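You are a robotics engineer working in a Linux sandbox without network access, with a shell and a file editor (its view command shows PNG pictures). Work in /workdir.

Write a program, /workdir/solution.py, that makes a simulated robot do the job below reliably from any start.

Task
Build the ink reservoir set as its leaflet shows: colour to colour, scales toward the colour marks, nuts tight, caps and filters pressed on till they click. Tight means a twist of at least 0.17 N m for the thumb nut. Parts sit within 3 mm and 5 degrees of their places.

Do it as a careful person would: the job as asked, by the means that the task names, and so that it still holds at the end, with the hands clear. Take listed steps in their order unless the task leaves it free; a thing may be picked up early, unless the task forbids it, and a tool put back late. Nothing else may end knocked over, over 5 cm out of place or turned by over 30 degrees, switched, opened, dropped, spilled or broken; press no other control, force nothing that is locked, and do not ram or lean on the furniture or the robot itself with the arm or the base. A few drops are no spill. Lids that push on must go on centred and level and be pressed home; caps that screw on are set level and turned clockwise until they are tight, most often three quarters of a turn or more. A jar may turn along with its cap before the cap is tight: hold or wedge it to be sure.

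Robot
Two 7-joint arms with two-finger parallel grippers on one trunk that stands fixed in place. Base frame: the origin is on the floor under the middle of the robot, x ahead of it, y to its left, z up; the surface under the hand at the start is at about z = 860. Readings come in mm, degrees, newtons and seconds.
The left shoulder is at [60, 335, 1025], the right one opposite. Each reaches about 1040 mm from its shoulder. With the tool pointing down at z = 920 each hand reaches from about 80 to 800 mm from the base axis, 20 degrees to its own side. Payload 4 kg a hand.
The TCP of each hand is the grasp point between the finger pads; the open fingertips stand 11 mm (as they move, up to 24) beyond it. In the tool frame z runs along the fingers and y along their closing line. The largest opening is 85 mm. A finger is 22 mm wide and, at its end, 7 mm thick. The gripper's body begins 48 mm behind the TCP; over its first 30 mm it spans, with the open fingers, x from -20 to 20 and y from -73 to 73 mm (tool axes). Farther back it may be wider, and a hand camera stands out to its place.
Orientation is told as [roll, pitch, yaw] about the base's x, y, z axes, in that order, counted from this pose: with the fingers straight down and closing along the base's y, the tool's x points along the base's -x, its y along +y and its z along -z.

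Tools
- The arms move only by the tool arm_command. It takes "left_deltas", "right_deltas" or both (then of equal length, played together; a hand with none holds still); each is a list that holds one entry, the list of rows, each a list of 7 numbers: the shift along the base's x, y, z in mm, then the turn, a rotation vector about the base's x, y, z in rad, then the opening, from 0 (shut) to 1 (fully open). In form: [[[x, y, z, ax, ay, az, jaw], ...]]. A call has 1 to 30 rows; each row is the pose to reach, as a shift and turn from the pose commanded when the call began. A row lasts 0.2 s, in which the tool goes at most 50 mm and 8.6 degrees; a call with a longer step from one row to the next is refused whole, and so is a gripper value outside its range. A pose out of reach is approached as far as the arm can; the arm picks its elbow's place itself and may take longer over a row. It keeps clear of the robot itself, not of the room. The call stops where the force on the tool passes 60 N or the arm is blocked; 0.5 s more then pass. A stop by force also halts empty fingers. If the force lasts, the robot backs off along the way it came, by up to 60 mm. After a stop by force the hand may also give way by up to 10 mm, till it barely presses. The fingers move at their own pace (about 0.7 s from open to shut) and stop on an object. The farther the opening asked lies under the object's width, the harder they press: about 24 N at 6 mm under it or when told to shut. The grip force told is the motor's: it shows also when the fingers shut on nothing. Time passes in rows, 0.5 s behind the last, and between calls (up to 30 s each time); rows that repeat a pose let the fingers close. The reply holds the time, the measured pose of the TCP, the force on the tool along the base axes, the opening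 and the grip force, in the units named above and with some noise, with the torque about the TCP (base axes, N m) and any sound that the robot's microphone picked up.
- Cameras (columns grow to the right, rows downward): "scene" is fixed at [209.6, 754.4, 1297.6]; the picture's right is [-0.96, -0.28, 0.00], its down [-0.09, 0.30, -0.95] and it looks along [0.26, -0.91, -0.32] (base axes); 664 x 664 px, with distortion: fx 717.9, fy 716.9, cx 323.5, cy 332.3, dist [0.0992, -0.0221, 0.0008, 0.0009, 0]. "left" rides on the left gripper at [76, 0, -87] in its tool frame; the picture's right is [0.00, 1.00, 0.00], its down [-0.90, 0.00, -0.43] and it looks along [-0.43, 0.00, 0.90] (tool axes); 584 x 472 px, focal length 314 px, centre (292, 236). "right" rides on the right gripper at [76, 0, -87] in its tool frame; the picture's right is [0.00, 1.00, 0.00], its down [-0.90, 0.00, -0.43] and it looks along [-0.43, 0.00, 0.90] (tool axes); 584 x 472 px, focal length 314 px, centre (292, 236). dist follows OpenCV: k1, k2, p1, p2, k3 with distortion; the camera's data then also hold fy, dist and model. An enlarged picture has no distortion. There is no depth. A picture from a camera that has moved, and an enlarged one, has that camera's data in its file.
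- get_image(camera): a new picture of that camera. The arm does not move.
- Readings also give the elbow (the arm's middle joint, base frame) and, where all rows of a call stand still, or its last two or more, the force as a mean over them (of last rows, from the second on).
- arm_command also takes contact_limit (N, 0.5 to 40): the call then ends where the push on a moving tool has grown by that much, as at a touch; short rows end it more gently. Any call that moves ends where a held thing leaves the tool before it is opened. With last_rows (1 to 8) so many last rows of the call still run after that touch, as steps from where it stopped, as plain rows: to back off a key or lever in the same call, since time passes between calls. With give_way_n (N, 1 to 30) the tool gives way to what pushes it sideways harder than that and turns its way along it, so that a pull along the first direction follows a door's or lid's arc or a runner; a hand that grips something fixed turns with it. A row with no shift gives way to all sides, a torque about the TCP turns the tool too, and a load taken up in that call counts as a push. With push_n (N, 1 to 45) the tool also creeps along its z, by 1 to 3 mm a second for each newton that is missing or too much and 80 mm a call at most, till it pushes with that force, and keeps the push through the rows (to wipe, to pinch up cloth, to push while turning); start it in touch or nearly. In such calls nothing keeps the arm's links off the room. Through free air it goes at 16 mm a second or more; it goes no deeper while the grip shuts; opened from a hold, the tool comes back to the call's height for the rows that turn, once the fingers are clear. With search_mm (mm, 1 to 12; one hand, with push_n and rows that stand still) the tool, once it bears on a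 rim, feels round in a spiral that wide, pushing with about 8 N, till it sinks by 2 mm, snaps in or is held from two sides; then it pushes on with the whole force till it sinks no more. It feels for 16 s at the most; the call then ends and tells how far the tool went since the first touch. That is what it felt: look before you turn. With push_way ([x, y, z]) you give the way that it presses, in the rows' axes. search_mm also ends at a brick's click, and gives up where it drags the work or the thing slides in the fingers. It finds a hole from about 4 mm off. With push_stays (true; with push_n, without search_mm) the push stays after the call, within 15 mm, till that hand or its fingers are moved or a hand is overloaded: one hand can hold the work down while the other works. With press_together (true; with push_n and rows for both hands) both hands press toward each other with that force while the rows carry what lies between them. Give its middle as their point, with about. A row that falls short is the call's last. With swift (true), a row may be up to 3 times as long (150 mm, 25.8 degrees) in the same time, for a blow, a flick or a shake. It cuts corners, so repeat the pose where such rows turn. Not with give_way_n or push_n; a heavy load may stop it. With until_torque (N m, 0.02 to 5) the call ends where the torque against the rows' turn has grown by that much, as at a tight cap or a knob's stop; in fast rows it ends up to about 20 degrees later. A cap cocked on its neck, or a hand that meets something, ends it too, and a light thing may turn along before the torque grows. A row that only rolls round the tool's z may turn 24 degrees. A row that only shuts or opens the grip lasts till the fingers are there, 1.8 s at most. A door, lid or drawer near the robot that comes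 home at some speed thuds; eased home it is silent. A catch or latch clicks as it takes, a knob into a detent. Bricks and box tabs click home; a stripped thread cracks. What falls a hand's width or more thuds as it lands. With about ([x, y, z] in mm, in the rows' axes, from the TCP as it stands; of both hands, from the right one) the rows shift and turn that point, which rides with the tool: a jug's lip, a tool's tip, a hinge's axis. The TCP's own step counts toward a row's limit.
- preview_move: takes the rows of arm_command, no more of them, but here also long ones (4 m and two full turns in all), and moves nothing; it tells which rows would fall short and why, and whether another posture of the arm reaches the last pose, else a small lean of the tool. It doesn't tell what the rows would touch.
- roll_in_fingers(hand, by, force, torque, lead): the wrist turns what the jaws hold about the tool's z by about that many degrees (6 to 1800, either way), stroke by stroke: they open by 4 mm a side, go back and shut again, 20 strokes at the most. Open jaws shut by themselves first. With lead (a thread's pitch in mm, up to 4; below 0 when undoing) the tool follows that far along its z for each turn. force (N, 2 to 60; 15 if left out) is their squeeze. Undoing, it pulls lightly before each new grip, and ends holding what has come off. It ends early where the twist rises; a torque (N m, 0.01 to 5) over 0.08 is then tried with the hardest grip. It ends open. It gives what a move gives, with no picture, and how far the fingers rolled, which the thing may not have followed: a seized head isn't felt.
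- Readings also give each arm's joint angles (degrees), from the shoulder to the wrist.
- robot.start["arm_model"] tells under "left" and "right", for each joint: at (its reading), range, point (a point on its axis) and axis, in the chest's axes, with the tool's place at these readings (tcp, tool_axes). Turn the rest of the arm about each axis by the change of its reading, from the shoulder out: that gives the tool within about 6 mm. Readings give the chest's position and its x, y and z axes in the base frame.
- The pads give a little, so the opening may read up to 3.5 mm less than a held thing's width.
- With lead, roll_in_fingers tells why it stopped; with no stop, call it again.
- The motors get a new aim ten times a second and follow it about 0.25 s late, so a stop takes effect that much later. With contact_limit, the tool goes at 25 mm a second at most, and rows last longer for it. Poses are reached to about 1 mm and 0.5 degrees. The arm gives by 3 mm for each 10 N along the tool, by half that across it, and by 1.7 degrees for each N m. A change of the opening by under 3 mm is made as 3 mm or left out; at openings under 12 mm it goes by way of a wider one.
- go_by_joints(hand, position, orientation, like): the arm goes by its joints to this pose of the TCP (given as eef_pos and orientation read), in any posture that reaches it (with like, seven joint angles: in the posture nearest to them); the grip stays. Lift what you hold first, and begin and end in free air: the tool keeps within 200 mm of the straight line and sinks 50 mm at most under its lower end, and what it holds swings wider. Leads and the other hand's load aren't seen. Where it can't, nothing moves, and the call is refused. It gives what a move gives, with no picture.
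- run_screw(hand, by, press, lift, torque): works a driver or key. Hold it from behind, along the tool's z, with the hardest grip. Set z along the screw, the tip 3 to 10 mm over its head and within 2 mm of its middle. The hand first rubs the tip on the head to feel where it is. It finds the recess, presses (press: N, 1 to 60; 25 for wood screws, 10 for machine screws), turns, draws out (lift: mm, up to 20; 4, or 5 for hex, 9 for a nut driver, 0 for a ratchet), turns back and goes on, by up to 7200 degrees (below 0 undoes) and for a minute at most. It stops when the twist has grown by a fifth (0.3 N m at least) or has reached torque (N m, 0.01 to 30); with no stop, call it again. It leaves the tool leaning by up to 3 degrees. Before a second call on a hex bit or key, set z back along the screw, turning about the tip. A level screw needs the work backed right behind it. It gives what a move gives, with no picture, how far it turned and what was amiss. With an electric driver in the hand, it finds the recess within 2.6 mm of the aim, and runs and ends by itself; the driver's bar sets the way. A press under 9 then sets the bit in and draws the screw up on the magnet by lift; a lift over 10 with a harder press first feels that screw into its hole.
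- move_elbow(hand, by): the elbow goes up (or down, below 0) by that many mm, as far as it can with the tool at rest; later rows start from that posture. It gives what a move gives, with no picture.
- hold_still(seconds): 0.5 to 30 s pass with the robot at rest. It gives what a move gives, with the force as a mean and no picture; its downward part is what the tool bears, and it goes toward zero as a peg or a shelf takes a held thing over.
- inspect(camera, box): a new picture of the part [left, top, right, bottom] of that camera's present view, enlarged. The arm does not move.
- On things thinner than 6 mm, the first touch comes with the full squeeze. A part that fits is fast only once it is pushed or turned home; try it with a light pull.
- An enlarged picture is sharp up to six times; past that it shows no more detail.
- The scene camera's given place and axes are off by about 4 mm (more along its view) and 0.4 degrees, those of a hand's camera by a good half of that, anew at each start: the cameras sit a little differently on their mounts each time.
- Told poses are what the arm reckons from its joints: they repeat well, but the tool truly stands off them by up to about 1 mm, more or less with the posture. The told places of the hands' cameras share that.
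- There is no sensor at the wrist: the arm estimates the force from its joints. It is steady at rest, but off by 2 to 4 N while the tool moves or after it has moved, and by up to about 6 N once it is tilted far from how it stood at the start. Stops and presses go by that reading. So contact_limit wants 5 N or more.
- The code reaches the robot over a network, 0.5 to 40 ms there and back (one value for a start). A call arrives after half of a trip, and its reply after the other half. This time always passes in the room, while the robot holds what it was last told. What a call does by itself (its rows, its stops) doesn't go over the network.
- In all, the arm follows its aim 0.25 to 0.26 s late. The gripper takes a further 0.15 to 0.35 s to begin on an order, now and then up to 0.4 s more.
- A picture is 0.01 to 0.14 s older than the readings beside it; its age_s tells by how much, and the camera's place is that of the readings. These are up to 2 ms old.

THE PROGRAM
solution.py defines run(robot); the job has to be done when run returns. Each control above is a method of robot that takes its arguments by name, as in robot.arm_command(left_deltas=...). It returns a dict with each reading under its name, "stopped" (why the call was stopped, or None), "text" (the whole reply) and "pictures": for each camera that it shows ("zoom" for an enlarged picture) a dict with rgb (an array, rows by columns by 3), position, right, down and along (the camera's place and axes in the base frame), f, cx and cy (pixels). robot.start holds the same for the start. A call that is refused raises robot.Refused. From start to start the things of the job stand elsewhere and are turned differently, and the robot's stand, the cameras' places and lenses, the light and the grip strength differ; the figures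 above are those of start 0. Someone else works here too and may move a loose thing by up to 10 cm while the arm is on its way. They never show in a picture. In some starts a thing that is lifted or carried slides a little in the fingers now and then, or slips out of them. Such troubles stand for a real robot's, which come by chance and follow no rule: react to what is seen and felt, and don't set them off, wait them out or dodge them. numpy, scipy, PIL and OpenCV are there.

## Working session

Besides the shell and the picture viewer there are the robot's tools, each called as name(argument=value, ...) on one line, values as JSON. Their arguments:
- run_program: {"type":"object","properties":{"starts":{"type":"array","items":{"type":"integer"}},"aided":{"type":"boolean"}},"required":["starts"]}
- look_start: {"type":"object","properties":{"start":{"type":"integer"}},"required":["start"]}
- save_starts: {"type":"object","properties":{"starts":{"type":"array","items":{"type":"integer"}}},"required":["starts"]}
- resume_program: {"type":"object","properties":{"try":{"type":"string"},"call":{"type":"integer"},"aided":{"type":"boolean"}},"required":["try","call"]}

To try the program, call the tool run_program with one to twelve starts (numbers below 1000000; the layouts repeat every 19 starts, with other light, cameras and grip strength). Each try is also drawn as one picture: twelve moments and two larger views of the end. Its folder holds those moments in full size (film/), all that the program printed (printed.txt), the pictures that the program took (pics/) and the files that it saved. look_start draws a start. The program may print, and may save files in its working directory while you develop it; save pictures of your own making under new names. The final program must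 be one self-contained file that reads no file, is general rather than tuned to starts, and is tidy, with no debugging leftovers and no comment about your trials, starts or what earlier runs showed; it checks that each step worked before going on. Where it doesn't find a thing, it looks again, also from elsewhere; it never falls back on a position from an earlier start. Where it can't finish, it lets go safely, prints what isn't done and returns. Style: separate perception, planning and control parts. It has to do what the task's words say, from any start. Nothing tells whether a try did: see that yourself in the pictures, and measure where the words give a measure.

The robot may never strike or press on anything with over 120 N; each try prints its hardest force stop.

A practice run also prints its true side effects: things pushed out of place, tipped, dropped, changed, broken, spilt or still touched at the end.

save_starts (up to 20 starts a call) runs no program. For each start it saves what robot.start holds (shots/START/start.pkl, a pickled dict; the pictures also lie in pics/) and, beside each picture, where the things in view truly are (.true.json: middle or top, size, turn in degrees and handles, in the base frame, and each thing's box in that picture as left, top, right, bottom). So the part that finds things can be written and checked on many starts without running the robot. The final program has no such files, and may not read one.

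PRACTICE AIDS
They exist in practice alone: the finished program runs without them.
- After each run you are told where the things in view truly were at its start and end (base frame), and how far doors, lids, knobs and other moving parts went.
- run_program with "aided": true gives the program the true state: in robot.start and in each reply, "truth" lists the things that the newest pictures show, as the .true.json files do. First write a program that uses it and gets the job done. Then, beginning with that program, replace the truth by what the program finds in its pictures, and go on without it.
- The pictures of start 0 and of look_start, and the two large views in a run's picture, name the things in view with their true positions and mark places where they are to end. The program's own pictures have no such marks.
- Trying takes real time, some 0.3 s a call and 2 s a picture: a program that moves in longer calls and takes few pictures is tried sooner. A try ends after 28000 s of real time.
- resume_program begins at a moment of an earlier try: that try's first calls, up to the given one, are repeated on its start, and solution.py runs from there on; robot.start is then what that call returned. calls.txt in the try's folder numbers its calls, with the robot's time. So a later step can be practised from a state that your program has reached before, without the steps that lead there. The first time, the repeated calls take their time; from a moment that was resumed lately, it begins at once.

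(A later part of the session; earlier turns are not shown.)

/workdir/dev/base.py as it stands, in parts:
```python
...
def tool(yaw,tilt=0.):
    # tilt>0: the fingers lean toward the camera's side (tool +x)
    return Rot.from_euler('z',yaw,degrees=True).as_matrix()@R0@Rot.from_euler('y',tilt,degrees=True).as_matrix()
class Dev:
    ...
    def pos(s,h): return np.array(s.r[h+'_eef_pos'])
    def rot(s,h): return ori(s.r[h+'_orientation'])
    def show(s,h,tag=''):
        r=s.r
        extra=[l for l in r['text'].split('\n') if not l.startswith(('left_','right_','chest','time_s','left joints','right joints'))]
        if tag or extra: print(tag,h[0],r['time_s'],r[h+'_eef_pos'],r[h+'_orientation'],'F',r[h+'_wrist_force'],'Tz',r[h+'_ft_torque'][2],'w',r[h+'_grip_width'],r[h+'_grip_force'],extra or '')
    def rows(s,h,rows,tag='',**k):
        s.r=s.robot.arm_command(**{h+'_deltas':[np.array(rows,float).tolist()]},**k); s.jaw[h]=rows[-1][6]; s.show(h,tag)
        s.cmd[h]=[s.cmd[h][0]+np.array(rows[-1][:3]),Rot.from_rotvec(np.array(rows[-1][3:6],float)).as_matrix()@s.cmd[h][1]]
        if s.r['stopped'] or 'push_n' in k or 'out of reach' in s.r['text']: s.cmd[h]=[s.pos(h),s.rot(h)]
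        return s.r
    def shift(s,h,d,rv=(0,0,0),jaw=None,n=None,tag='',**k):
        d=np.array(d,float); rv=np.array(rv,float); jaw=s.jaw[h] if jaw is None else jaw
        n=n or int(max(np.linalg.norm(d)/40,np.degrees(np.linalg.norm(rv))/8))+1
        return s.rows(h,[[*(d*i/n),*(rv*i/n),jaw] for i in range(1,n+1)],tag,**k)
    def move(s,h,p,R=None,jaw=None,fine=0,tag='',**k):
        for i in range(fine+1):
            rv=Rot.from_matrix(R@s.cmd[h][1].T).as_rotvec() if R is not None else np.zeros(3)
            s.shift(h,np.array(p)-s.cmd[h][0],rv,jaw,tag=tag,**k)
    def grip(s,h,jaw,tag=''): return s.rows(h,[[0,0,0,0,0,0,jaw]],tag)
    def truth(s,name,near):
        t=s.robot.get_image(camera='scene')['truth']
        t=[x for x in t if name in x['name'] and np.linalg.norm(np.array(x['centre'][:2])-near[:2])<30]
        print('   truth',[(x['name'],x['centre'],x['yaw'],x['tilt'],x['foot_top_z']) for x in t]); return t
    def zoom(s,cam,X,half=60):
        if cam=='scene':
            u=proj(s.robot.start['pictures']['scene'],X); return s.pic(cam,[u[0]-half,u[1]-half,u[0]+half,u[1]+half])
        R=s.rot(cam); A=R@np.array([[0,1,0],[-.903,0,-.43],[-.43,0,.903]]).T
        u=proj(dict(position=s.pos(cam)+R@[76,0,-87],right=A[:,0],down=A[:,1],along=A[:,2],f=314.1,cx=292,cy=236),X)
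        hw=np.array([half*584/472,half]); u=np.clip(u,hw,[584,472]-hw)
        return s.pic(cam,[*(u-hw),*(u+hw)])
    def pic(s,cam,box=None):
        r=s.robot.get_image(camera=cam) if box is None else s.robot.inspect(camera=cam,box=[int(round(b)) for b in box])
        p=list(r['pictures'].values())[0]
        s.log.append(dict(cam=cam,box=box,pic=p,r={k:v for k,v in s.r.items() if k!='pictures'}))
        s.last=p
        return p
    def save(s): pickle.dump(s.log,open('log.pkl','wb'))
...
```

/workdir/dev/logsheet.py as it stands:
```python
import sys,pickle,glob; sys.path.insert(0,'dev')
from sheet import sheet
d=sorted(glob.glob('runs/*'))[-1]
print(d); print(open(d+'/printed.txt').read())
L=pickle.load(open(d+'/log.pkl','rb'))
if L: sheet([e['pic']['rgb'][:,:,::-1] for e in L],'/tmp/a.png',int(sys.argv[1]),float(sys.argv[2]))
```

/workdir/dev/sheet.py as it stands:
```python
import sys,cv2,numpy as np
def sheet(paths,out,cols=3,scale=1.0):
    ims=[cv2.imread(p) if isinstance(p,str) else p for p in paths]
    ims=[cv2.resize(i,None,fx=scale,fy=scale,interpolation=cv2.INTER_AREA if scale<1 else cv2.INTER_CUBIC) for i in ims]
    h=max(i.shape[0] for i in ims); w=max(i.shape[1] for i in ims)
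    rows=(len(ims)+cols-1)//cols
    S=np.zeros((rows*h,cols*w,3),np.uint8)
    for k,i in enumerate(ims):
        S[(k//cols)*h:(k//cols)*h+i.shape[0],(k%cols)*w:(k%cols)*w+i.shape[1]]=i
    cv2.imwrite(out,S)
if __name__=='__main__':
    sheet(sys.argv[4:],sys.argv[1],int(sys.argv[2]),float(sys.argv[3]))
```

View /tmp/a.png

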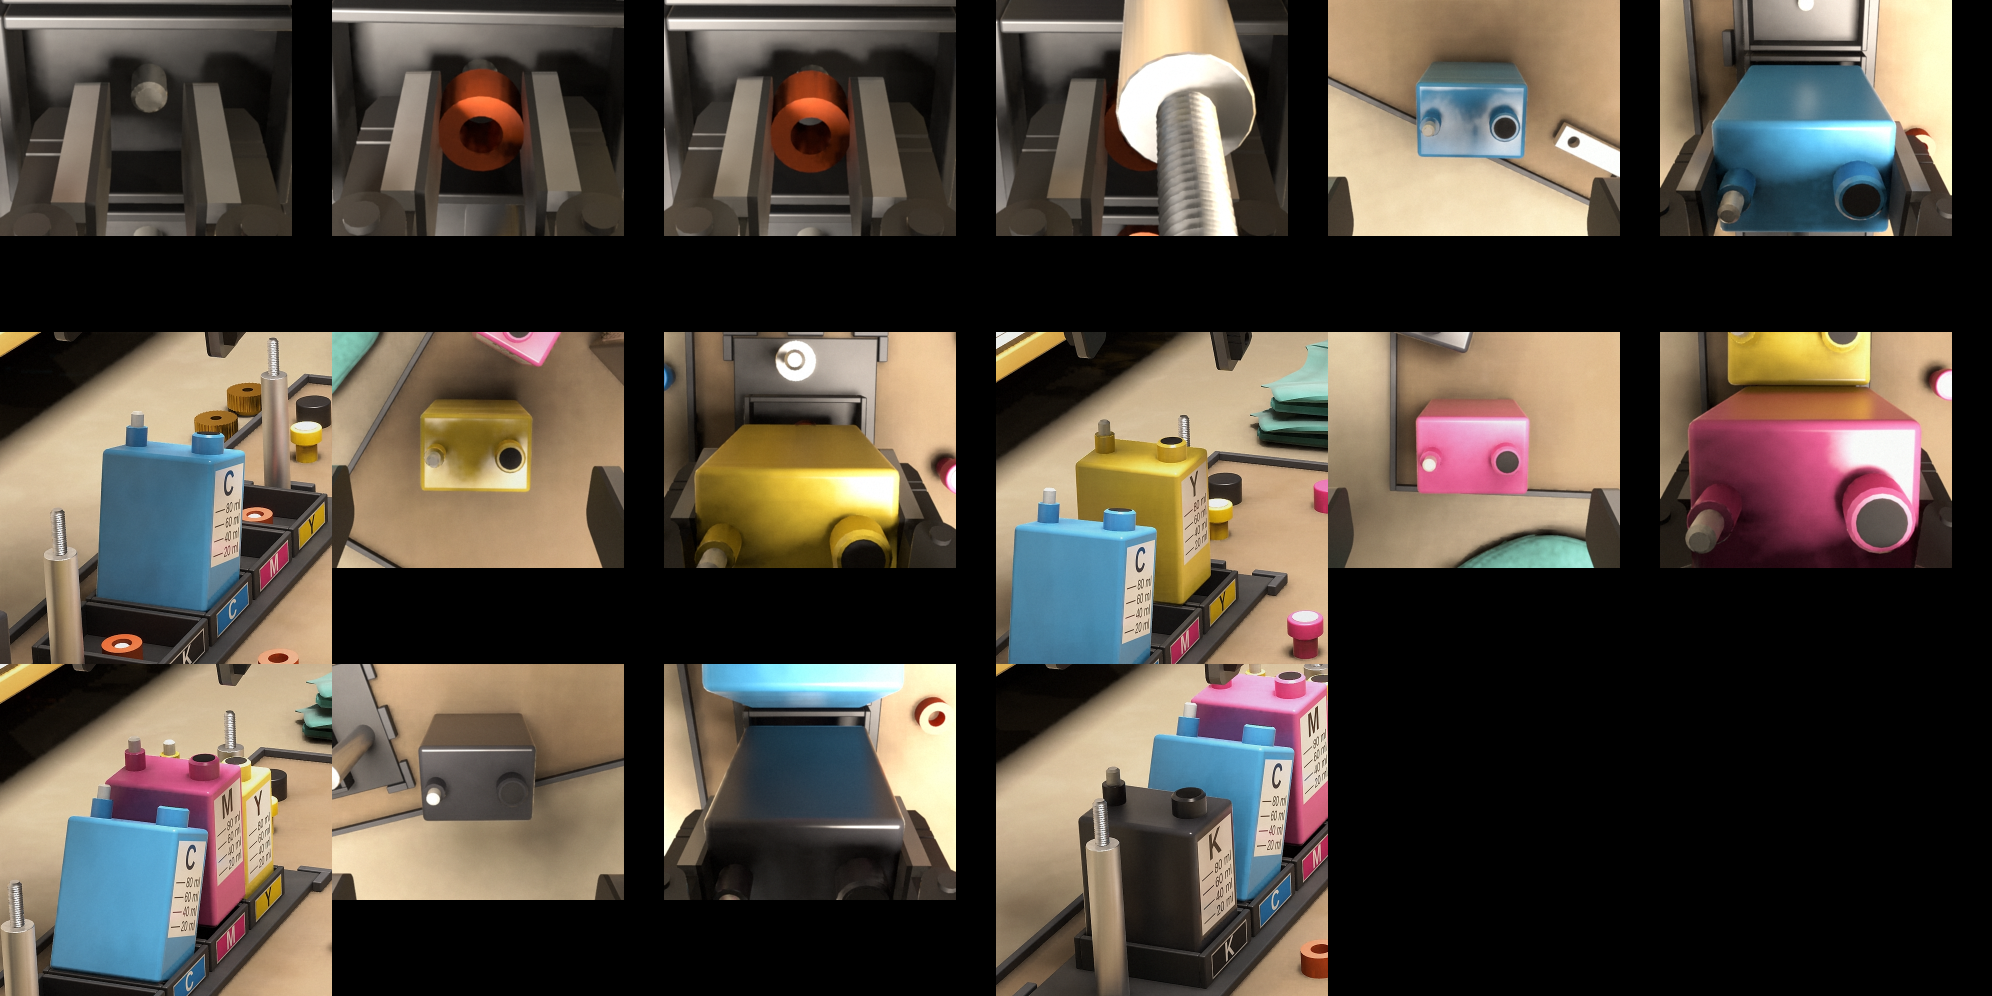

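```bash
cd /workdir; python3 - <<'E'
s=open('dev/base.py').read()
s=s.replace("    def grip(s","""    def go(s,h,p,R=None,jaw=None,tag=''):
        s.move(h,p,R,jaw)
        for i in range(2):
            e=np.array(p)-s.pos(h); rv=Rot.from_matrix(R@s.rot(h).T).as_rotvec()
            if np.linalg.norm(e)<.7 and np.linalg.norm(rv)<.007: break
            s.shift(h,e,rv)
        s.cmd[h]=[np.array(p,float),R]; s.show(h,tag)
    def grip(s""",1)
s=s.replace("extra or '')","str(extra or '').split('; the commanded')[0].replace('the force on the tool changed by as much as was asked','contact'))")
open('dev/base.py','w').write(s)
E
cat > dev/e4.py <<'E'
def turn(D,h,p,y0,y1,t0,t1,jaw=None):
    n=int(abs(y1-y0)//120)+1; p0=D.cmd[h][0].copy()
    for k in range(1,n+1): D.move(h,p0+(np.array(p)-p0)*k/n,tool(y0+(y1-y0)*k/n,t0+(t1-t0)*k/n),jaw)
def run(robot):
    D=Dev(robot); h='right'
    D.move('left',[350,400,1150],tool(0))
    D.move(h,[500,-150,1050],tool(-90)); cy=-90
    for (x,y,z),yaw,tilt,by,w in [((532,-47,871),-90,0,-75,0),((505,-266,871),-90,0,-125,0),((402,18,865),-180,0,-25,0),((411,-75,868),-180,20,25,0)]:
        R=tool(yaw,tilt); c=np.array([x,y,z]); P=c-R[:,2]*(24.3+2-5)
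        D.go(h,[P[0],P[1],1000],R,jaw=28/85)
        t=[t for t in D.robot.get_image(camera=h)['truth'] if 'seal' in t['name']]; t=min(t,key=lambda t:np.linalg.norm(t['centre']-c)); print(t['centre'])
        c=np.array(t['centre']); P=c-R[:,2]*(24.3+2-5)
        D.go(h,[P[0],P[1],930],R)
        D.move(h,P,R,tag='at')
        D.grip(h,w/85,'grip')
        D.move(h,[x,y,1000],R)
        R=tool(-90)
        D.move(h,[603.5,by,1000],R)
        D.go(h,[603.5,by,912],R)
        D.shift(h,[0,0,-16],n=10,contact_limit=12,tag='touch')
        if D.pos(h)[2]>901: D.shift(h,[0,0,0],n=3,push_n=12,search_mm=3,tag='search')
        D.grip(h,24/85)
        D.shift(h,[0,0,40])
        D.go(h,[603.5,by,1000],R)
        D.truth('seal',np.array([603,by]))
    D.move(h,[400,-350,1100],R)
    h='left'; cy=0; ct=0
    for name,(x,y),ps,by,tilt in [('blue',(459,139),26,-25,10),('yellow',(536,199),31,-125,20),('pink',(616,215),-88,-75,15),('black',(633,133),165,25,0)]:
        yaw=(ps+180)%360
        if yaw>300: yaw-=360
        R=tool(yaw,tilt); P=np.array([x,y,936-18.])-R[:,2]*8
        turn(D,h,[P[0],P[1],1040],cy,yaw,ct,tilt,jaw=72/85)
        D.go(h,P+[0,0,40],R)
        D.go(h,P,R,tag='at')
        D.grip(h,0,'grip')
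        D.move(h,P+[0,0,110],R)
        R=tool(90,tilt); Q=np.array([603.5,by,941-18.])-R[:,2]*8
        turn(D,h,[520,by,1045],yaw,90,tilt,tilt); cy=90; ct=tilt
        D.move(h,Q+[0,0,100],R)
        D.go(h,Q+[0,0,22],R,tag='hover')
        D.shift(h,[0,0,-26],n=15,contact_limit=8,tag='touch')
        if D.pos(h)[2]>Q[2]+3: D.shift(h,[0,0,0],n=3,push_n=10,search_mm=3,push_way=[0,0,-1],tag='search')
        D.grip(h,68/85,'open')
        D.shift(h,[0,0,50])
        D.go(h,Q+[0,0,90],R)
        D.truth(name+' res',np.array([603,by]))
    D.move(h,[350,400,1150],tool(90))
    D.zoom('scene',[603,-50,920],100)
    h='right'; R=tool(-90)
    D.go(h,[461,-50,950],R,jaw=30/85)
    D.pic(h)
    D.go(h,[461,-50,874+24.3-2],R,tag='at')
    D.grip(h,0,'grip')
    D.move(h,[461,-50,1010],R)
    D.go(h,[603.5,-50,993],R,tag='hover')
    D.zoom('scene',[603,-50,920],100)
    D.pic(h)
    D.shift(h,[0,0,-33],n=15,contact_limit=6,tag='touch')
    D.zoom('scene',[603,-50,920],100)
    D.truth('bar',np.array([603,-50]))
    D.save()
E
cat dev/base.py dev/e4.py > solution.py
```

```text
(no output)
```

run_program(starts=[0], aided=true)

```text
start 0: the program ran to its end; ended at 204 s after 153 calls; force stops 0; side effects: rs strap is still touched; picture: runs/009_start0/film.png
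truly, at the start (base frame, mm): port seal middle [402.0, 18.0, 865.0], turned -92.0 degrees; black reservoir middle [633.0, 133.0, 910.0], turned 165.0 degrees; port seal middle [411.0, -75.0, 868.0], turned -106.0 degrees; blue reservoir middle [459.0, 139.0, 910.0], turned 26.0 degrees; port seal middle [532.0, -47.0, 871.0], turned -104.0 degrees; pink reservoir middle [616.0, 215.0, 910.0], turned -88.0 degrees; port seal middle [505.0, -266.0, 871.0], turned -104.0 degrees; yellow reservoir middle [536.0, 199.0, 910.0], turned 31.0 degrees; strap bar middle [461.0, -50.0, 878.0], turned -90.0 degrees; thumb nut middle [690.0, -313.0, 867.0], turned -104.0 degrees; thumb nut middle [688.0, -263.0, 867.0], turned -62.0 degrees; black filler cap middle [637.0, -291.0, 873.0], turned 162.0 degrees; blue filler cap middle [508.0, -181.0, 873.0], turned -35.0 degrees; pink filler cap middle [572.0, -299.0, 873.0], turned 170.0 degrees; yellow filler cap middle [442.0, -320.0, 873.0], turned -103.0 degrees; black vent filter middle [411.0, -182.0, 870.0], turned -23.0 degrees
truly, at the end (base frame, mm): port seal middle [604.0, -26.0, 876.0], turned -3.0 degrees; black reservoir middle [604.0, 24.0, 915.0], turned -90.0 degrees; port seal middle [603.0, 25.0, 876.0], turned -18.0 degrees; blue reservoir middle [603.0, -26.0, 915.0], turned -90.0 degrees; port seal middle [603.0, -75.0, 876.0], turned -103.0 degrees; pink reservoir middle [603.0, -75.0, 915.0], turned -90.0 degrees; yellow reservoir middle [603.0, -126.0, 915.0], turned -90.0 degrees; strap bar middle [604.0, -50.0, 967.0], turned -90.0 degrees; thumb nut middle [690.0, -313.0, 867.0], turned -104.0 degrees; thumb nut middle [688.0, -263.0, 867.0], turned -62.0 degrees; black filler cap middle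 [637.0, -291.0, 873.0], turned 162.0 degrees; blue filler cap middle [508.0, -181.0, 873.0], turned -35.0 degrees; pink filler cap middle [572.0, -299.0, 873.0], turned 170.0 degrees; yellow filler cap middle [442.0, -320.0, 873.0], turned -103.0 degrees; black vent filter middle [411.0, -182.0, 870.0], turned -23.0 degrees; blue vent filter middle [686.0, -157.0, 870.0], turned -63.0 degrees
 [-0.2, -0.8, -13.7]', 'stopped in row 3 (left hand): it sank and bears again, or is held from two sides
open l 117.9 [603.5, -23.5, 937.5] [0.0, 9.6, 90.0] F [-0.8, -0.3, -0.7] Tz 0.01 w 67.9 0.0 
   truth [('blue reservoir', [603.0, -26.0, 915.0], -90.0, 0, [871.0, 959.0])]
at l 126.1 [533.0, 197.6, 925.3] [-0.1, 20.0, -149.0] F [-1.6, 0.3, -1.2] Tz -0.13 w 71.9 0.1 
grip l 127.9 [533.5, 197.9, 925.8] [-0.1, 20.0, -149.0] F [-3.1, 1.6, -1.0] Tz -0.13 w 56.1 23.6 
hover l 135.4 [603.2, -122.3, 952.4] [-0.1, 20.2, 90.2] F [0.0, -0.3, -0.3] Tz 0.01 w 56.1 23.8 
touch l 138.9 [603.5, -122.5, 930.7] [-0.1, 20.1, 90.3] F [-0.3, 0.9, 2.9] Tz -0.09 w 56.1 23.3 
open l 140.5 [603.5, -122.4, 930.7] [0.0, 20.1, 90.2] F [0.1, 0.3, -2.4] Tz -0.05 w 67.9 0.0 
   truth [('yellow reservoir', [603.0, -126.0, 915.0], -90.0, 0, [871.0, 959.0])]
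at l 151.1 [615.7, 217.0, 925.1] [0.2, 15.1, 92.0] F [-0.9, -1.4, -1.9] Tz 0.01 w 71.9 0.1 
grip l 152.7 [615.5, 217.2, 925.2] [0.1, 15.0, 92.0] F [-1.5, 0.7, -2.3] Tz 0.06 w 56.1 24.2 
hover l 158.5 [603.5, -72.9, 952.5] [0.1, 15.3, 90.1] F [0.2, -0.1, -1.8] Tz 0.15 w 56.1 24.1 
touch l 162.5 [603.3, -73.0, 930.3] [0.1, 15.2, 90.0] F [0.4, 1.0, 0.6] Tz 0.08 w 56.1 23.9 ["stopped in row 15 (left hand): contact
open l 163.7 [603.3, -73.0, 930.3] [0.1, 15.2, 90.0] F [0.3, 1.0, 0.2] Tz 0.1 w 67.9 0.1 
   truth [('pink reservoir', [603.0, -75.0, 915.0], -90.0, 0, [871.0, 959.0])]
at l 173.9 [633.3, 133.3, 924.9] [-0.1, 0.0, -15.3] F [-2.7, 0.3, -1.4] Tz 0.0 w 71.9 0.0 
grip l 175.6 [633.3, 133.4, 925.1] [-0.1, 0.0, -15.3] F [-2.6, 0.4, -1.5] Tz -0.04 w 56.1 24.1 
hover l 182.4 [603.8, 25.3, 952.8] [0.0, 0.0, 90.0] F [-0.9, 2.0, -2.0] Tz -0.05 w 56.1 23.6 
touch l 186.4 [603.9, 25.3, 930.4] [0.0, 0.0, 89.9] F [0.4, 0.6, 0.0] Tz -0.08 w 56.1 23.6 ["stopped in row 15 (left hand): contact
open l 187.5 [603.9, 25.3, 930.3] [0.0, 0.0, 89.9] F [0.3, 0.5, -0.4] Tz -0.08 w 67.9 0.0 
   truth [('black reservoir', [604.0, 24.0, 915.0], -90.0, 0, [871.0, 959.0])]
at r 198.1 [460.6, -49.6, 896.4] [-0.2, -0.2, -89.9] F [0.6, 0.5, 0.4] Tz -0.1 w 30.4 0.0 
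grip r 199.4 [460.6, -50.0, 896.3] [-0.2, -0.2, -89.9] F [1.0, 0.6, 1.2] Tz -0.07 w 16.1 24.0 
hover r 202.1 [603.5, -50.1, 993.0] [-0.2, -0.2, -89.9] F [1.3, 1.3, -1.1] Tz -0.17 w 16.1 23.9 
touch r 204.0 [603.7, -50.2, 985.5] [-0.2, -0.3, -89.9] F [0.6, -0.1, 0.8] Tz -0.17 w 16.1 23.5 ["stopped in row 6 (right hand): contact
   truth [('strap bar', [604.0, -50.0, 967.0], -90.0, 0, [963.0, 971.0])]
```

```bash
cd /workdir; python3 dev/logsheet.py 3 .9 | head -48; tail -3 runs/009*/calls.txt
```

```text
runs/009_start0
[532.0, -47.0, 871.0]
at r 10.6 [532.2, -47.1, 891.4] [0.2, -0.2, -90.2] F [0.4, -0.1, 0.4] Tz -0.04 w 27.9 0.0 
grip r 11.8 [531.9, -47.1, 892.7] [0.2, -0.2, -90.2] F [0.1, -0.4, 0.0] Tz -0.12 w 12.7 23.9 
touch r 17.7 [603.2, -74.8, 906.7] [0.3, -0.1, -90.2] F [0.2, -0.3, -0.1] Tz -0.2 w 12.7 24.0 ["stopped in row 10 (right hand): contact
search r 22.9 [603.2, -75.4, 897.5] [-0.2, 0.0, -90.2] F [0.6, -0.1, 0.3] Tz -0.1 w 18.0 24.2 ['the right tool went since the first touch: [0.1, -0.3, -9.0]', 'stopped in row 3 (right hand): it sank and bears again, or is held from two sides
   truth [('port seal', [603.0, -75.0, 876.0], -103.0, 0, [871.0, 881.0])]
[505.0, -266.0, 871.0]
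at r 31.8 [505.3, -265.8, 892.4] [-0.2, -0.1, -90.1] F [1.5, 0.2, 0.3] Tz -0.21 w 27.9 0.0 
grip r 33.0 [505.5, -265.8, 893.1] [-0.2, 0.0, -90.1] F [1.6, 0.4, 1.8] Tz -0.2 w 12.7 23.3 
touch r 39.3 [603.5, -125.1, 897.9] [-0.2, -0.1, -90.1] F [0.9, -0.3, 2.8] Tz -0.22 w 17.7 23.7 
   truth [('port seal', [604.0, -125.0, 876.0], -104.0, 0, [871.0, 881.0])]
[402.0, 18.0, 865.0]
at r 49.6 [402.6, 17.6, 885.9] [0.0, -0.2, 179.7] F [0.5, 0.3, 0.7] Tz -0.29 w 27.9 0.1 
grip r 50.8 [402.6, 17.5, 886.0] [0.0, -0.2, 179.7] F [0.7, 0.2, 0.6] Tz -0.29 w 12.7 23.6 
touch r 59.3 [603.6, -25.0, 896.6] [0.1, -0.1, -89.7] F [-1.4, -1.2, 2.1] Tz -0.22 w 17.7 23.9 
   truth [('port seal', [604.0, -25.0, 876.0], -3.0, 0, [871.0, 881.0])]
[411.0, -75.0, 868.0]
at r 68.7 [404.3, -74.2, 889.9] [-0.1, 20.1, 179.7] F [-0.3, 0.6, 3.2] Tz -0.14 w 27.9 0.1 
grip r 70.4 [403.3, -74.4, 890.1] [0.0, 20.1, 179.9] F [-1.6, -0.1, 5.7] Tz -0.15 w 12.7 23.5 
touch r 79.8 [602.7, 24.3, 908.9] [0.5, -0.3, -89.8] F [-0.6, -0.5, 0.1] Tz -0.02 w 12.4 23.5 ["stopped in row 10 (right hand): contact
search r 86.1 [602.6, 26.0, 899.5] [1.0, 0.0, -89.9] F [0.2, 0.2, 0.9] Tz -0.14 w 17.1 24.3 ['the right tool went since the first touch: [-0.2, 1.7, -9.2]', 'stopped in row 3 (right hand): it sank and bears again, or is held from two sides
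   truth [('port seal', [603.0, 26.0, 876.0], -18.0, 0, [871.0, 881.0])]
at l 103.5 [457.7, 138.0, 926.0] [-0.2, 10.0, -154.0] F [-0.8, 1.4, -1.2] Tz 0.01 w 72.5 0.0 
grip l 105.3 [457.5, 137.8, 926.0] [-0.3, 10.0, -154.0] F [-0.3, 1.1, -2.3] Tz 0.0 w 56.1 23.7 
hover l 112.3 [603.8, -23.7, 953.1] [-0.2, 10.3, 90.0] F [-0.9, 1.9, -2.2] Tz 0.02 w 56.1 23.8 
touch l 113.9 [604.3, -22.9, 951.8] [-0.1, 10.2, 90.0] F [-1.9, 2.1, -0.4] Tz 0.11 w 56.1 23.6 ["stopped in row 6 (left hand): contact
search l 116.7 [603.6, -23.5, 937.6] [0.0, 9.6, 90.0] F [-0.6, 0.1, -0.2] Tz 0.02 w 56.1 24.1 ['the left tool went since the first touch: [-0.2, -0.8, -13.7]', 'stopped in row 3 (left hand): it sank and bears again, or is held from two sides
open l 117.9 [603.5, -23.5, 937.5] [0.0, 9.6, 90.0] F [-0.8, -0.3, -0.7] Tz 0.01 w 67.9 0.0 
   truth [('blue reservoir', [603.0, -26.0, 915.0], -90.0, 0, [871.0, 959.0])]
at l 126.1 [533.0, 197.6, 925.3] [-0.1, 20.0, -149.0] F [-1.6, 0.3, -1.2] Tz -0.13 w 71.9 0.1 
grip l 127.9 [533.5, 197.9, 925.8] [-0.1, 20.0, -149.0] F [-3.1, 1.6, -1.0] Tz -0.13 w 56.1 23.6 
hover l 135.4 [603.2, -122.3, 952.4] [-0.1, 20.2, 90.2] F [0.0, -0.3, -0.3] Tz 0.01 w 56.1 23.8 
touch l 138.9 [603.5, -122.5, 930.7] [-0.1, 20.1, 90.3] F [-0.3, 0.9, 2.9] Tz -0.09 w 56.1 23.3 
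open l 140.5 [603.5, -122.4, 930.7] [0.0, 20.1, 90.2] F [0.1, 0.3, -2.4] Tz -0.05 w 67.9 0.0 
   truth [('yellow reservoir', [603.0, -126.0, 915.0], -90.0, 0, [871.0, 959.0])]
at l 151.1 [615.7, 217.0, 925.1] [0.2, 15.1, 92.0] F [-0.9, -1.4, -1.9] Tz 0.01 w 71.9 0.1 
grip l 152.7 [615.5, 217.2, 925.2] [0.1, 15.0, 92.0] F [-1.5, 0.7, -2.3] Tz 0.06 w 56.1 24.2 
hover l 158.5 [603.5, -72.9, 952.5] [0.1, 15.3, 90.1] F [0.2, -0.1, -1.8] Tz 0.15 w 56.1 24.1 
touch l 162.5 [603.3, -73.0, 930.3] [0.1, 15.2, 90.0] F [0.4, 1.0, 0.6] Tz 0.08 w 56.1 23.9 ["stopped in row 15 (left hand): contact
open l 163.7 [603.3, -73.0, 930.3] [0.1, 15.2, 90.0] F [0.3, 1.0, 0.2] Tz 0.1 w 67.9 0.1 
   truth [('pink reservoir', [603.0, -75.0, 915.0], -90.0, 0, [871.0, 959.0])]
at l 173.9 [633.3, 133.3, 924.9] [-0.1, 0.0, -15.3] F [-2.7, 0.3, -1.4] Tz 0.0 w 71.9 0.0 
grip l 175.6 [633.3, 133.4, 925.1] [-0.1, 0.0, -15.3] F [-2.6, 0.4, -1.5] Tz -0.04 w 56.1 24.1 
hover l 182.4 [603.8, 25.3, 952.8] [0.0, 0.0, 90.0] F [-0.9, 2.0, -2.0] Tz -0.05 w 56.1 23.6 
touch l 186.4 [603.9, 25.3, 930.4] [0.0, 0.0, 89.9] F [0.4, 0.6, 0.0] Tz -0.08 w 56.1 23.6 ["stopped in row 15 (left hand): contact
open l 187.5 [603.9, 25.3, 930.3] [0.0, 0.0, 89.9] F [0.3, 0.5, -0.4] Tz -0.08 w 67.9 0.0 
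   truth [('black reservoir', [604.0, 24.0, 915.0], -90.0, 0, [871.0, 959.0])]
151 204.0 s arm_command
152 204.0 s inspect
153 204.1 s get_image
```

View /tmp/a.png

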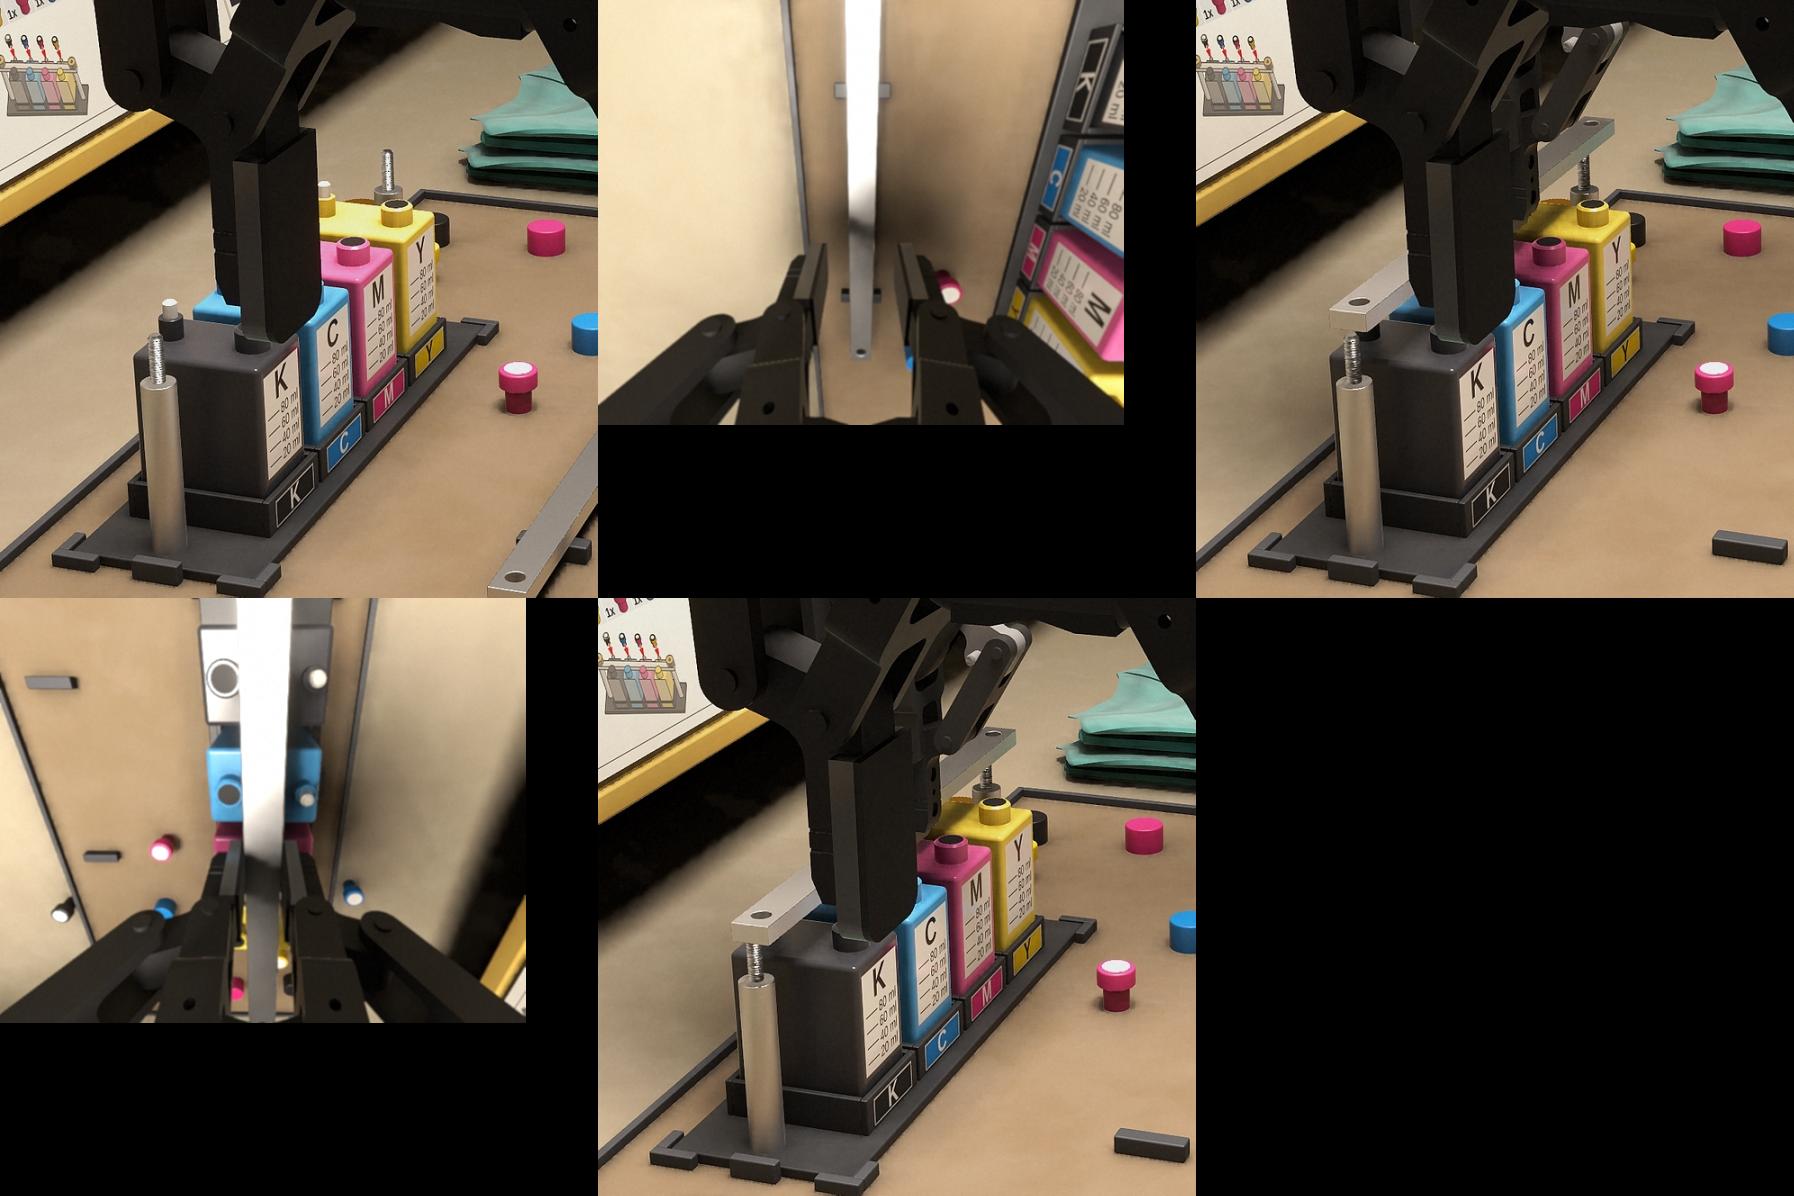

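```bash
cd /workdir; cat > dev/e5.py <<'E'
def run(robot):
    D=Dev(robot); h='right'; D.jaw[h]=0; R=tool(-90)
    D.shift(h,[0,0,0],n=3,push_n=10,search_mm=3,push_way=[0,0,-1],tag='search')
    D.truth('bar',np.array([603,-50]))
    D.shift(h,[0,0,-22],n=10,contact_limit=8,tag='touch')
    D.grip(h,24/85,'open'); D.shift(h,[0,0,50]); D.go(h,[603.5,-50,1030],R)
    D.truth('bar',np.array([603,-50]))
    D.pic(h)
    D.go(h,[600,-166,1000],R); D.zoom(h,[603,-166,950])
    D.go(h,[688,-263,1000],R,jaw=34/85)
    D.go(h,[688,-263,920],R)
    D.move(h,[688,-263,860+24.2+3],R,tag='at')
    D.grip(h,0,'grip')
    D.move(h,[688,-263,1000],R)
    D.move(h,[602.5,-168,1000],R)
    D.go(h,[602.5,-168,995],R,tag='hover');D.zoom(h,[603,-168,965])
    D.shift(h,[0,0,-15],n=10,contact_limit=5,tag='touch')
    D.zoom(h,[603,-168,965])
    D.truth('nut',np.array([603,-166]))
    D.save()
E
cat dev/base.py dev/e5.py > solution.py
```

```text
(no output)
```

resume_program(try="009_start0", call=153, aided=true)

```text
start 0: the program ran to its end; ended at 232 s after 28 calls; force stops 0; side effects: rs nut1 is still touched; picture: runs/010_start0/film.png
truly, at the start (base frame, mm): port seal middle [402.0, 18.0, 865.0], turned -92.0 degrees; black reservoir middle [633.0, 133.0, 910.0], turned 165.0 degrees; port seal middle [411.0, -75.0, 868.0], turned -106.0 degrees; blue reservoir middle [459.0, 139.0, 910.0], turned 26.0 degrees; port seal middle [532.0, -47.0, 871.0], turned -104.0 degrees; pink reservoir middle [616.0, 215.0, 910.0], turned -88.0 degrees; port seal middle [505.0, -266.0, 871.0], turned -104.0 degrees; yellow reservoir middle [536.0, 199.0, 910.0], turned 31.0 degrees; strap bar middle [461.0, -50.0, 878.0], turned -90.0 degrees; thumb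 nut middle [690.0, -313.0, 867.0], turned -104.0 degrees; thumb nut middle [688.0, -263.0, 867.0], turned -62.0 degrees; black filler cap middle [637.0, -291.0, 873.0], turned 162.0 degrees; blue filler cap middle [508.0, -181.0, 873.0], turned -35.0 degrees; pink filler cap middle [572.0, -299.0, 873.0], turned 170.0 degrees; yellow filler cap middle [442.0, -320.0, 873.0], turned -103.0 degrees; black vent filter middle [411.0, -182.0, 870.0], turned -23.0 degrees
truly, at the end (base frame, mm): port seal middle [604.0, -26.0, 876.0], turned -3.0 degrees; black reservoir middle [604.0, 24.0, 915.0], turned -90.0 degrees; port seal middle [604.0, 25.0, 876.0], turned -18.0 degrees; blue reservoir middle [604.0, -26.0, 915.0], turned -90.0 degrees; port seal middle [604.0, -75.0, 876.0], turned -103.0 degrees; pink reservoir middle [603.0, -75.0, 915.0], turned -90.0 degrees; yellow reservoir middle [604.0, -126.0, 915.0], turned -90.0 degrees; strap bar middle [608.0, -51.0, 947.0], turned -90.0 degrees; thumb nut middle [603.0, -169.0, 970.0], turned -66.0 degrees; black filler cap middle [637.0, -291.0, 873.0], turned 162.0 degrees; blue filler cap middle [508.0, -181.0, 873.0], turned -35.0 degrees; pink filler cap middle [572.0, -299.0, 873.0], turned 170.0 degrees; yellow filler cap middle [442.0, -320.0, 873.0], turned -103.0 degrees; black vent filter middle [411.0, -182.0, 870.0], turned -23.0 degrees; blue vent filter middle [686.0, -157.0, 870.0], turned -63.0 degrees; pink vent filter middle [520.0, -105.0, 876.0], turned -138.0 degrees
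search r 210.7 [607.5, -50.9, 967.1] [0.0, -0.8, -89.9] F [-1.2, 0.0, 1.5] Tz -0.01 w 16.1 23.9 ['the right tool went since the first touch: [3.9, -0.8, -18.1]', 'stopped in row 3 (right hand): it sank and bears again, or is held from two sides
   truth [('strap bar', [607.0, -51.0, 949.0], -90.0, 1, [944.0, 955.0])]
touch r 212.2 [607.5, -51.0, 967.1] [0.1, -0.6, -89.9] F [-1.0, -0.3, 1.3] Tz -0.02 w 16.1 24.0 ["stopped in row 4 (right hand): contact
open r 213.6 [607.5, -51.0, 967.1] [0.1, -0.6, -89.9] F [-0.7, -0.3, 0.3] Tz -0.03 w 24.5 0.1 
   truth [('strap bar', [608.0, -51.0, 947.0], -90.0, 0, [943.0, 951.0])]
at r 223.5 [688.5, -262.4, 894.0] [0.0, -0.1, -89.9] F [-0.9, 0.1, 9.4] Tz -0.02 w 34.7 2.1 
grip r 224.6 [688.7, -262.6, 894.1] [0.2, 0.0, -89.9] F [-4.4, -1.2, 11.5] Tz -0.17 w 24.5 23.7 
hover r 229.3 [602.7, -168.1, 997.0] [0.4, 0.4, -90.5] F [-0.5, -1.9, 8.6] Tz -0.03 w 24.5 24.1 
touch r 231.9 [602.9, -167.6, 984.5] [0.3, 0.4, -90.4] F [-1.0, -0.8, 11.5] Tz -0.08 w 23.9 24.0 
   truth [('thumb nut', [603.0, -169.0, 970.0], -66.0, 6, [961.0, 979.0])]
```

```bash
cd /workdir; python3 dev/logsheet.py 4 .8 | head -5; tail -2 runs/010*/calls.txt
```

```text
runs/010_start0
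search r 210.7 [607.5, -50.9, 967.1] [0.0, -0.8, -89.9] F [-1.2, 0.0, 1.5] Tz -0.01 w 16.1 23.9 ['the right tool went since the first touch: [3.9, -0.8, -18.1]', 'stopped in row 3 (right hand): it sank and bears again, or is held from two sides
   truth [('strap bar', [607.0, -51.0, 949.0], -90.0, 1, [944.0, 955.0])]
touch r 212.2 [607.5, -51.0, 967.1] [0.1, -0.6, -89.9] F [-1.0, -0.3, 1.3] Tz -0.02 w 16.1 24.0 ["stopped in row 4 (right hand): contact
open r 213.6 [607.5, -51.0, 967.1] [0.1, -0.6, -89.9] F [-0.7, -0.3, 0.3] Tz -0.03 w 24.5 0.1 
180 232.0 s inspect
181 232.0 s get_image
```

View /tmp/a.png

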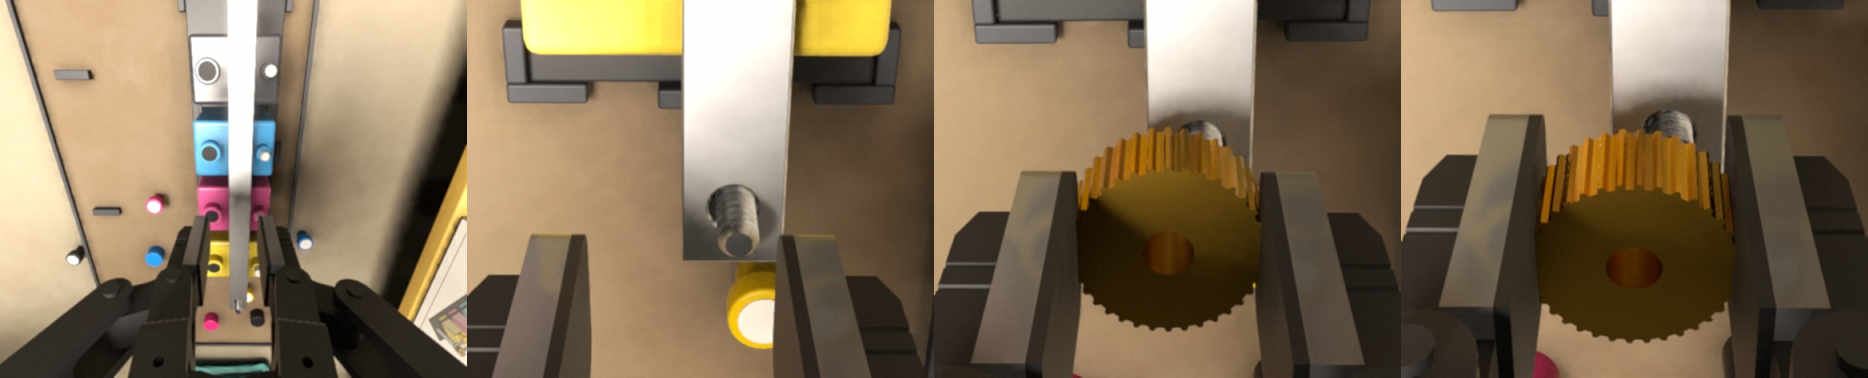

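```bash
cd /workdir; cat > dev/e5.py <<'E'
def run(robot):
    D=Dev(robot); h='right'; D.jaw[h]=0; R=tool(-90)
    D.shift(h,[0,0,0],n=3,push_n=10,search_mm=3,push_way=[0,0,-1])
    D.grip(h,24/85); D.shift(h,[0,0,50]); D.go(h,[603.5,-50,1030],R)
    def roll(**k):
        D.r=robot.roll_in_fingers(hand=h,**k); D.show(h,'roll'); D.cmd[h]=[D.pos(h),D.rot(h)]
    for nut,post in (((688,-263),(607,-168.5)),((690,-313),(608,67.5))):
        R=tool(-179)
        D.go(h,[nut[0]-20,nut[1],1000],R,jaw=32/85)
        D.go(h,[*nut,920],R)
        D.move(h,[*nut,860+24.2+3],R) if 0 else D.move(h,[nut[0]+2,nut[1],860+24.2+3],R,tag='at')
        D.grip(h,0,'grip')
        D.move(h,[nut[0]-20,nut[1],1000],R)
        D.move(h,[post[0]+2,post[1],1000],R)
        D.go(h,[post[0]+2,post[1],996],R,tag='hover');D.zoom(h,[*post,965])
        D.shift(h,[0,0,-15],n=10,contact_limit=5,tag='touch')
        D.truth('nut',np.array(post))
        if post[1]<0:
            for k in range(3):
                D.rows(h,[[0,0,0,0,0,-np.radians(6)*i,0] for i in range(1,6)],'turn',push_n=4)
                D.truth('nut',np.array(post))
            D.zoom(h,[*post,965])
        else:
            D.shift(h,[0,0,0],n=3,push_n=6,search_mm=2,tag='search')
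            D.truth('nut',np.array(post))
            D.zoom(h,[*post,965])
        D.grip(h,32/85); D.shift(h,[0,0,30]); D.go(h,[*post,1020],R);  D.zoom(h,[*post,965])
        D.truth('nut',np.array(post))
    D.save()
E
cat dev/base.py dev/e5.py > solution.py
```

```text
(no output)
```

resume_program(try="009_start0", call=153, aided=true)

```text
start 0: the program ran to its end; ended at 261 s after 53 calls; force stops 0; side effects: none; picture: runs/011_start0/film.png
truly, at the start (base frame, mm): port seal middle [402.0, 18.0, 865.0], turned -92.0 degrees; black reservoir middle [633.0, 133.0, 910.0], turned 165.0 degrees; port seal middle [411.0, -75.0, 868.0], turned -106.0 degrees; blue reservoir middle [459.0, 139.0, 910.0], turned 26.0 degrees; port seal middle [532.0, -47.0, 871.0], turned -104.0 degrees; pink reservoir middle [616.0, 215.0, 910.0], turned -88.0 degrees; port seal middle [505.0, -266.0, 871.0], turned -104.0 degrees; yellow reservoir middle [536.0, 199.0, 910.0], turned 31.0 degrees; strap bar middle [461.0, -50.0, 878.0], turned -90.0 degrees; thumb nut middle [690.0, -313.0, 867.0], turned -104.0 degrees; thumb nut middle [688.0, -263.0, 867.0], turned -62.0 degrees; black filler cap middle [637.0, -291.0, 873.0], turned 162.0 degrees; blue filler cap middle [508.0, -181.0, 873.0], turned -35.0 degrees; pink filler cap middle [572.0, -299.0, 873.0], turned 170.0 degrees; yellow filler cap middle [442.0, -320.0, 873.0], turned -103.0 degrees; black vent filter middle [411.0, -182.0, 870.0], turned -23.0 degrees
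truly, at the end (base frame, mm): black reservoir middle [603.0, 24.0, 915.0], turned -90.0 degrees; blue reservoir middle [603.0, -26.0, 915.0], turned -90.0 degrees; pink reservoir middle [603.0, -75.0, 915.0], turned -90.0 degrees; yellow reservoir middle [603.0, -126.0, 915.0], turned -90.0 degrees; strap bar middle [607.0, -51.0, 947.0], turned -90.0 degrees; thumb nut middle [608.0, 66.0, 964.0], turned -104.0 degrees; thumb nut middle [608.0, -166.0, 964.0], turned -152.0 degrees; black filler cap middle [637.0, -291.0, 873.0], turned 162.0 degrees; blue filler cap middle [508.0, -181.0, 873.0], turned -35.0 degrees; pink filler cap middle [572.0, -299.0, 873.0], turned 170.0 degrees; yellow filler cap middle [442.0, -320.0, 873.0], turned -103.0 degrees; black vent filter middle [411.0, -182.0, 870.0], turned -23.0 degrees; pink vent filter middle [520.0, -105.0, 876.0], turned -138.0 degrees; reservoir holder middle [604.0, -50.0, 915.0], turned -90.0 degrees; brown job board middle [546.0, -50.0, 867.0], turned -90.0 degrees; cartridge carrier leaflet middle [830.0, 175.0, 1082.0], turned -90.0 degrees
] [-0.2, 0.0, 120.9] F [0.1, 0.2, 3.6] Tz -0.06 w 24.5 24.2 
   truth [('thumb nut', [608.0, -166.0, 964.0], -122.0, 0, [957.0, 971.0])]
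turn r 232.4 [607.4, -168.8, 983.6] [-0.1, -0.1, 90.9] F [-2.3, -1.1, 3.1] Tz -0.17 w 24.5 23.4 
   truth [('thumb nut', [608.0, -166.0, 964.0], -152.0, 0, [957.0, 971.0])]
   truth [('thumb nut', [608.0, -166.0, 964.0], -152.0, 0, [957.0, 971.0])]
at r 242.5 [692.4, -313.4, 887.5] [0.1, 0.2, -179.2] F [-1.4, -0.3, 0.7] Tz -0.18 w 32.5 0.0 
grip r 243.6 [690.9, -312.8, 887.4] [0.1, 0.2, -179.2] F [0.1, -0.2, -0.5] Tz -0.2 w 23.6 23.4 
hover r 250.3 [610.0, 67.3, 995.8] [0.1, -0.1, -178.7] F [0.6, 0.4, -1.4] Tz -0.17 w 23.6 24.1 
touch r 252.2 [609.7, 66.4, 990.1] [-0.3, -0.4, -178.7] F [0.4, -0.8, -0.2] Tz -0.07 w 23.6 23.7 ["stopped in row 7 (right hand): contact
   truth [('thumb nut', [608.0, 67.0, 970.0], -103.0, 1, [963.0, 977.0])]
search r 256.5 [608.9, 65.5, 984.2] [0.1, -0.2, -178.7] F [0.5, -0.9, 0.4] Tz -0.07 w 23.6 24.1 ['the right tool went since the first touch: [-1.4, -2.0, -6.1]', 'stopped in row 3 (right hand): it sank and bears again, or is held from two sides
   truth [('thumb nut', [608.0, 66.0, 964.0], -104.0, 0, [957.0, 971.0])]
 r 258.6 [608.5, 65.5, 1003.1] [0.0, 0.0, -178.7] F [0.1, 0.6, -0.2] Tz -0.16 w 31.9 0.1 ['right hand out of reach, approached as far as the arm can: row 1 (row 1: joint 4 at its end (1 is at the shoulder); short by 10.0 mm and 0.0 degrees)']
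 r 259.4 [607.3, 64.9, 1006.5] [0.0, 0.0, -178.7] F [-0.2, -0.7, -0.7] Tz -0.09 w 31.9 0.1 ['right hand out of reach, approached as far as the arm can: row 1 (row 1: joint 4 at its end (1 is at the shoulder); short by 14.0 mm and 0.0 degrees)']
 r 260.1 [607.1, 64.7, 1009.3] [-0.1, 0.1, -178.7] F [-0.1, 0.3, -1.0] Tz -0.12 w 31.9 0.0 ['right hand out of reach, approached as far as the arm can: row 1 (row 1: joint 4 at its end (1 is at the shoulder); short by 12.0 mm and 0.0 degrees)']
 r 260.9 [606.5, 65.8, 1010.7] [-0.2, 0.2, -178.7] F [-0.1, 0.1, -0.3] Tz -0.26 w 31.9 0.1 ['right hand out of reach, approached as far as the arm can: row 1 (row 1: joint 4 at its end (1 is at the shoulder); short by 10.0 mm and 0.0 degrees)']
 r 260.9 [606.5, 65.8, 1010.7] [-0.2, 0.2, -178.7] F [-0.1, 0.1, -0.3] Tz -0.26 w 31.9 0.1 ['right hand out of reach, approached as far as the arm can: row 1 (row 1: joint 4 at its end (1 is at the shoulder); short by 10.0 mm and 0.0 degrees)']
   truth [('thumb nut', [608.0, 66.0, 964.0], -104.0, 0, [957.0, 971.0])]
```

```bash
cd /workdir; python3 dev/logsheet.py 6 .55 | head -12; tail -2 runs/011*/calls.txt
```

```text
runs/011_start0
 r 210.6 [606.9, -51.0, 967.2] [0.3, 0.7, -90.0] F [-0.2, 0.6, 0.6] Tz 0.04 w 16.1 23.9 ['the right tool went since the first touch: [3.3, -1.0, -18.1]', 'stopped in row 3 (right hand): it sank and bears again, or is held from two sides
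at r 220.2 [690.1, -263.4, 886.5] [0.0, 0.0, -179.0] F [-0.8, -0.2, -2.1] Tz -0.06 w 32.5 0.1 
grip r 221.3 [690.1, -263.3, 886.6] [0.0, 0.0, -179.0] F [-0.7, 0.0, -1.8] Tz -0.06 w 24.5 24.1 
hover r 225.3 [608.7, -169.1, 996.0] [-0.2, 0.1, -179.0] F [-0.2, -0.8, -0.9] Tz -0.15 w 24.5 23.7 
touch r 227.5 [608.8, -169.0, 989.7] [-0.2, 0.1, -179.0] F [-0.4, 0.5, 0.1] Tz -0.22 w 24.5 23.8 ["stopped in row 8 (right hand): contact
   truth [('thumb nut', [607.0, -169.0, 970.0], -62.0, 0, [963.0, 977.0])]
turn r 229.2 [608.9, -168.1, 987.1] [-0.1, 0.0, 151.0] F [3.2, 0.7, -0.2] Tz 0.04 w 24.5 23.6 
   truth [('thumb nut', [607.0, -167.0, 968.0], -92.0, 0, [961.0, 975.0])]
turn r 230.8 [608.5, -168.4, 983.9] [-0.2, 0.0, 120.9] F [0.1, 0.2, 3.6] Tz -0.06 w 24.5 24.2 
   truth [('thumb nut', [608.0, -166.0, 964.0], -122.0, 0, [957.0, 971.0])]
turn r 232.4 [607.4, -168.8, 983.6] [-0.1, -0.1, 90.9] F [-2.3, -1.1, 3.1] Tz -0.17 w 24.5 23.4 
205 260.9 s inspect
206 260.9 s get_image
```

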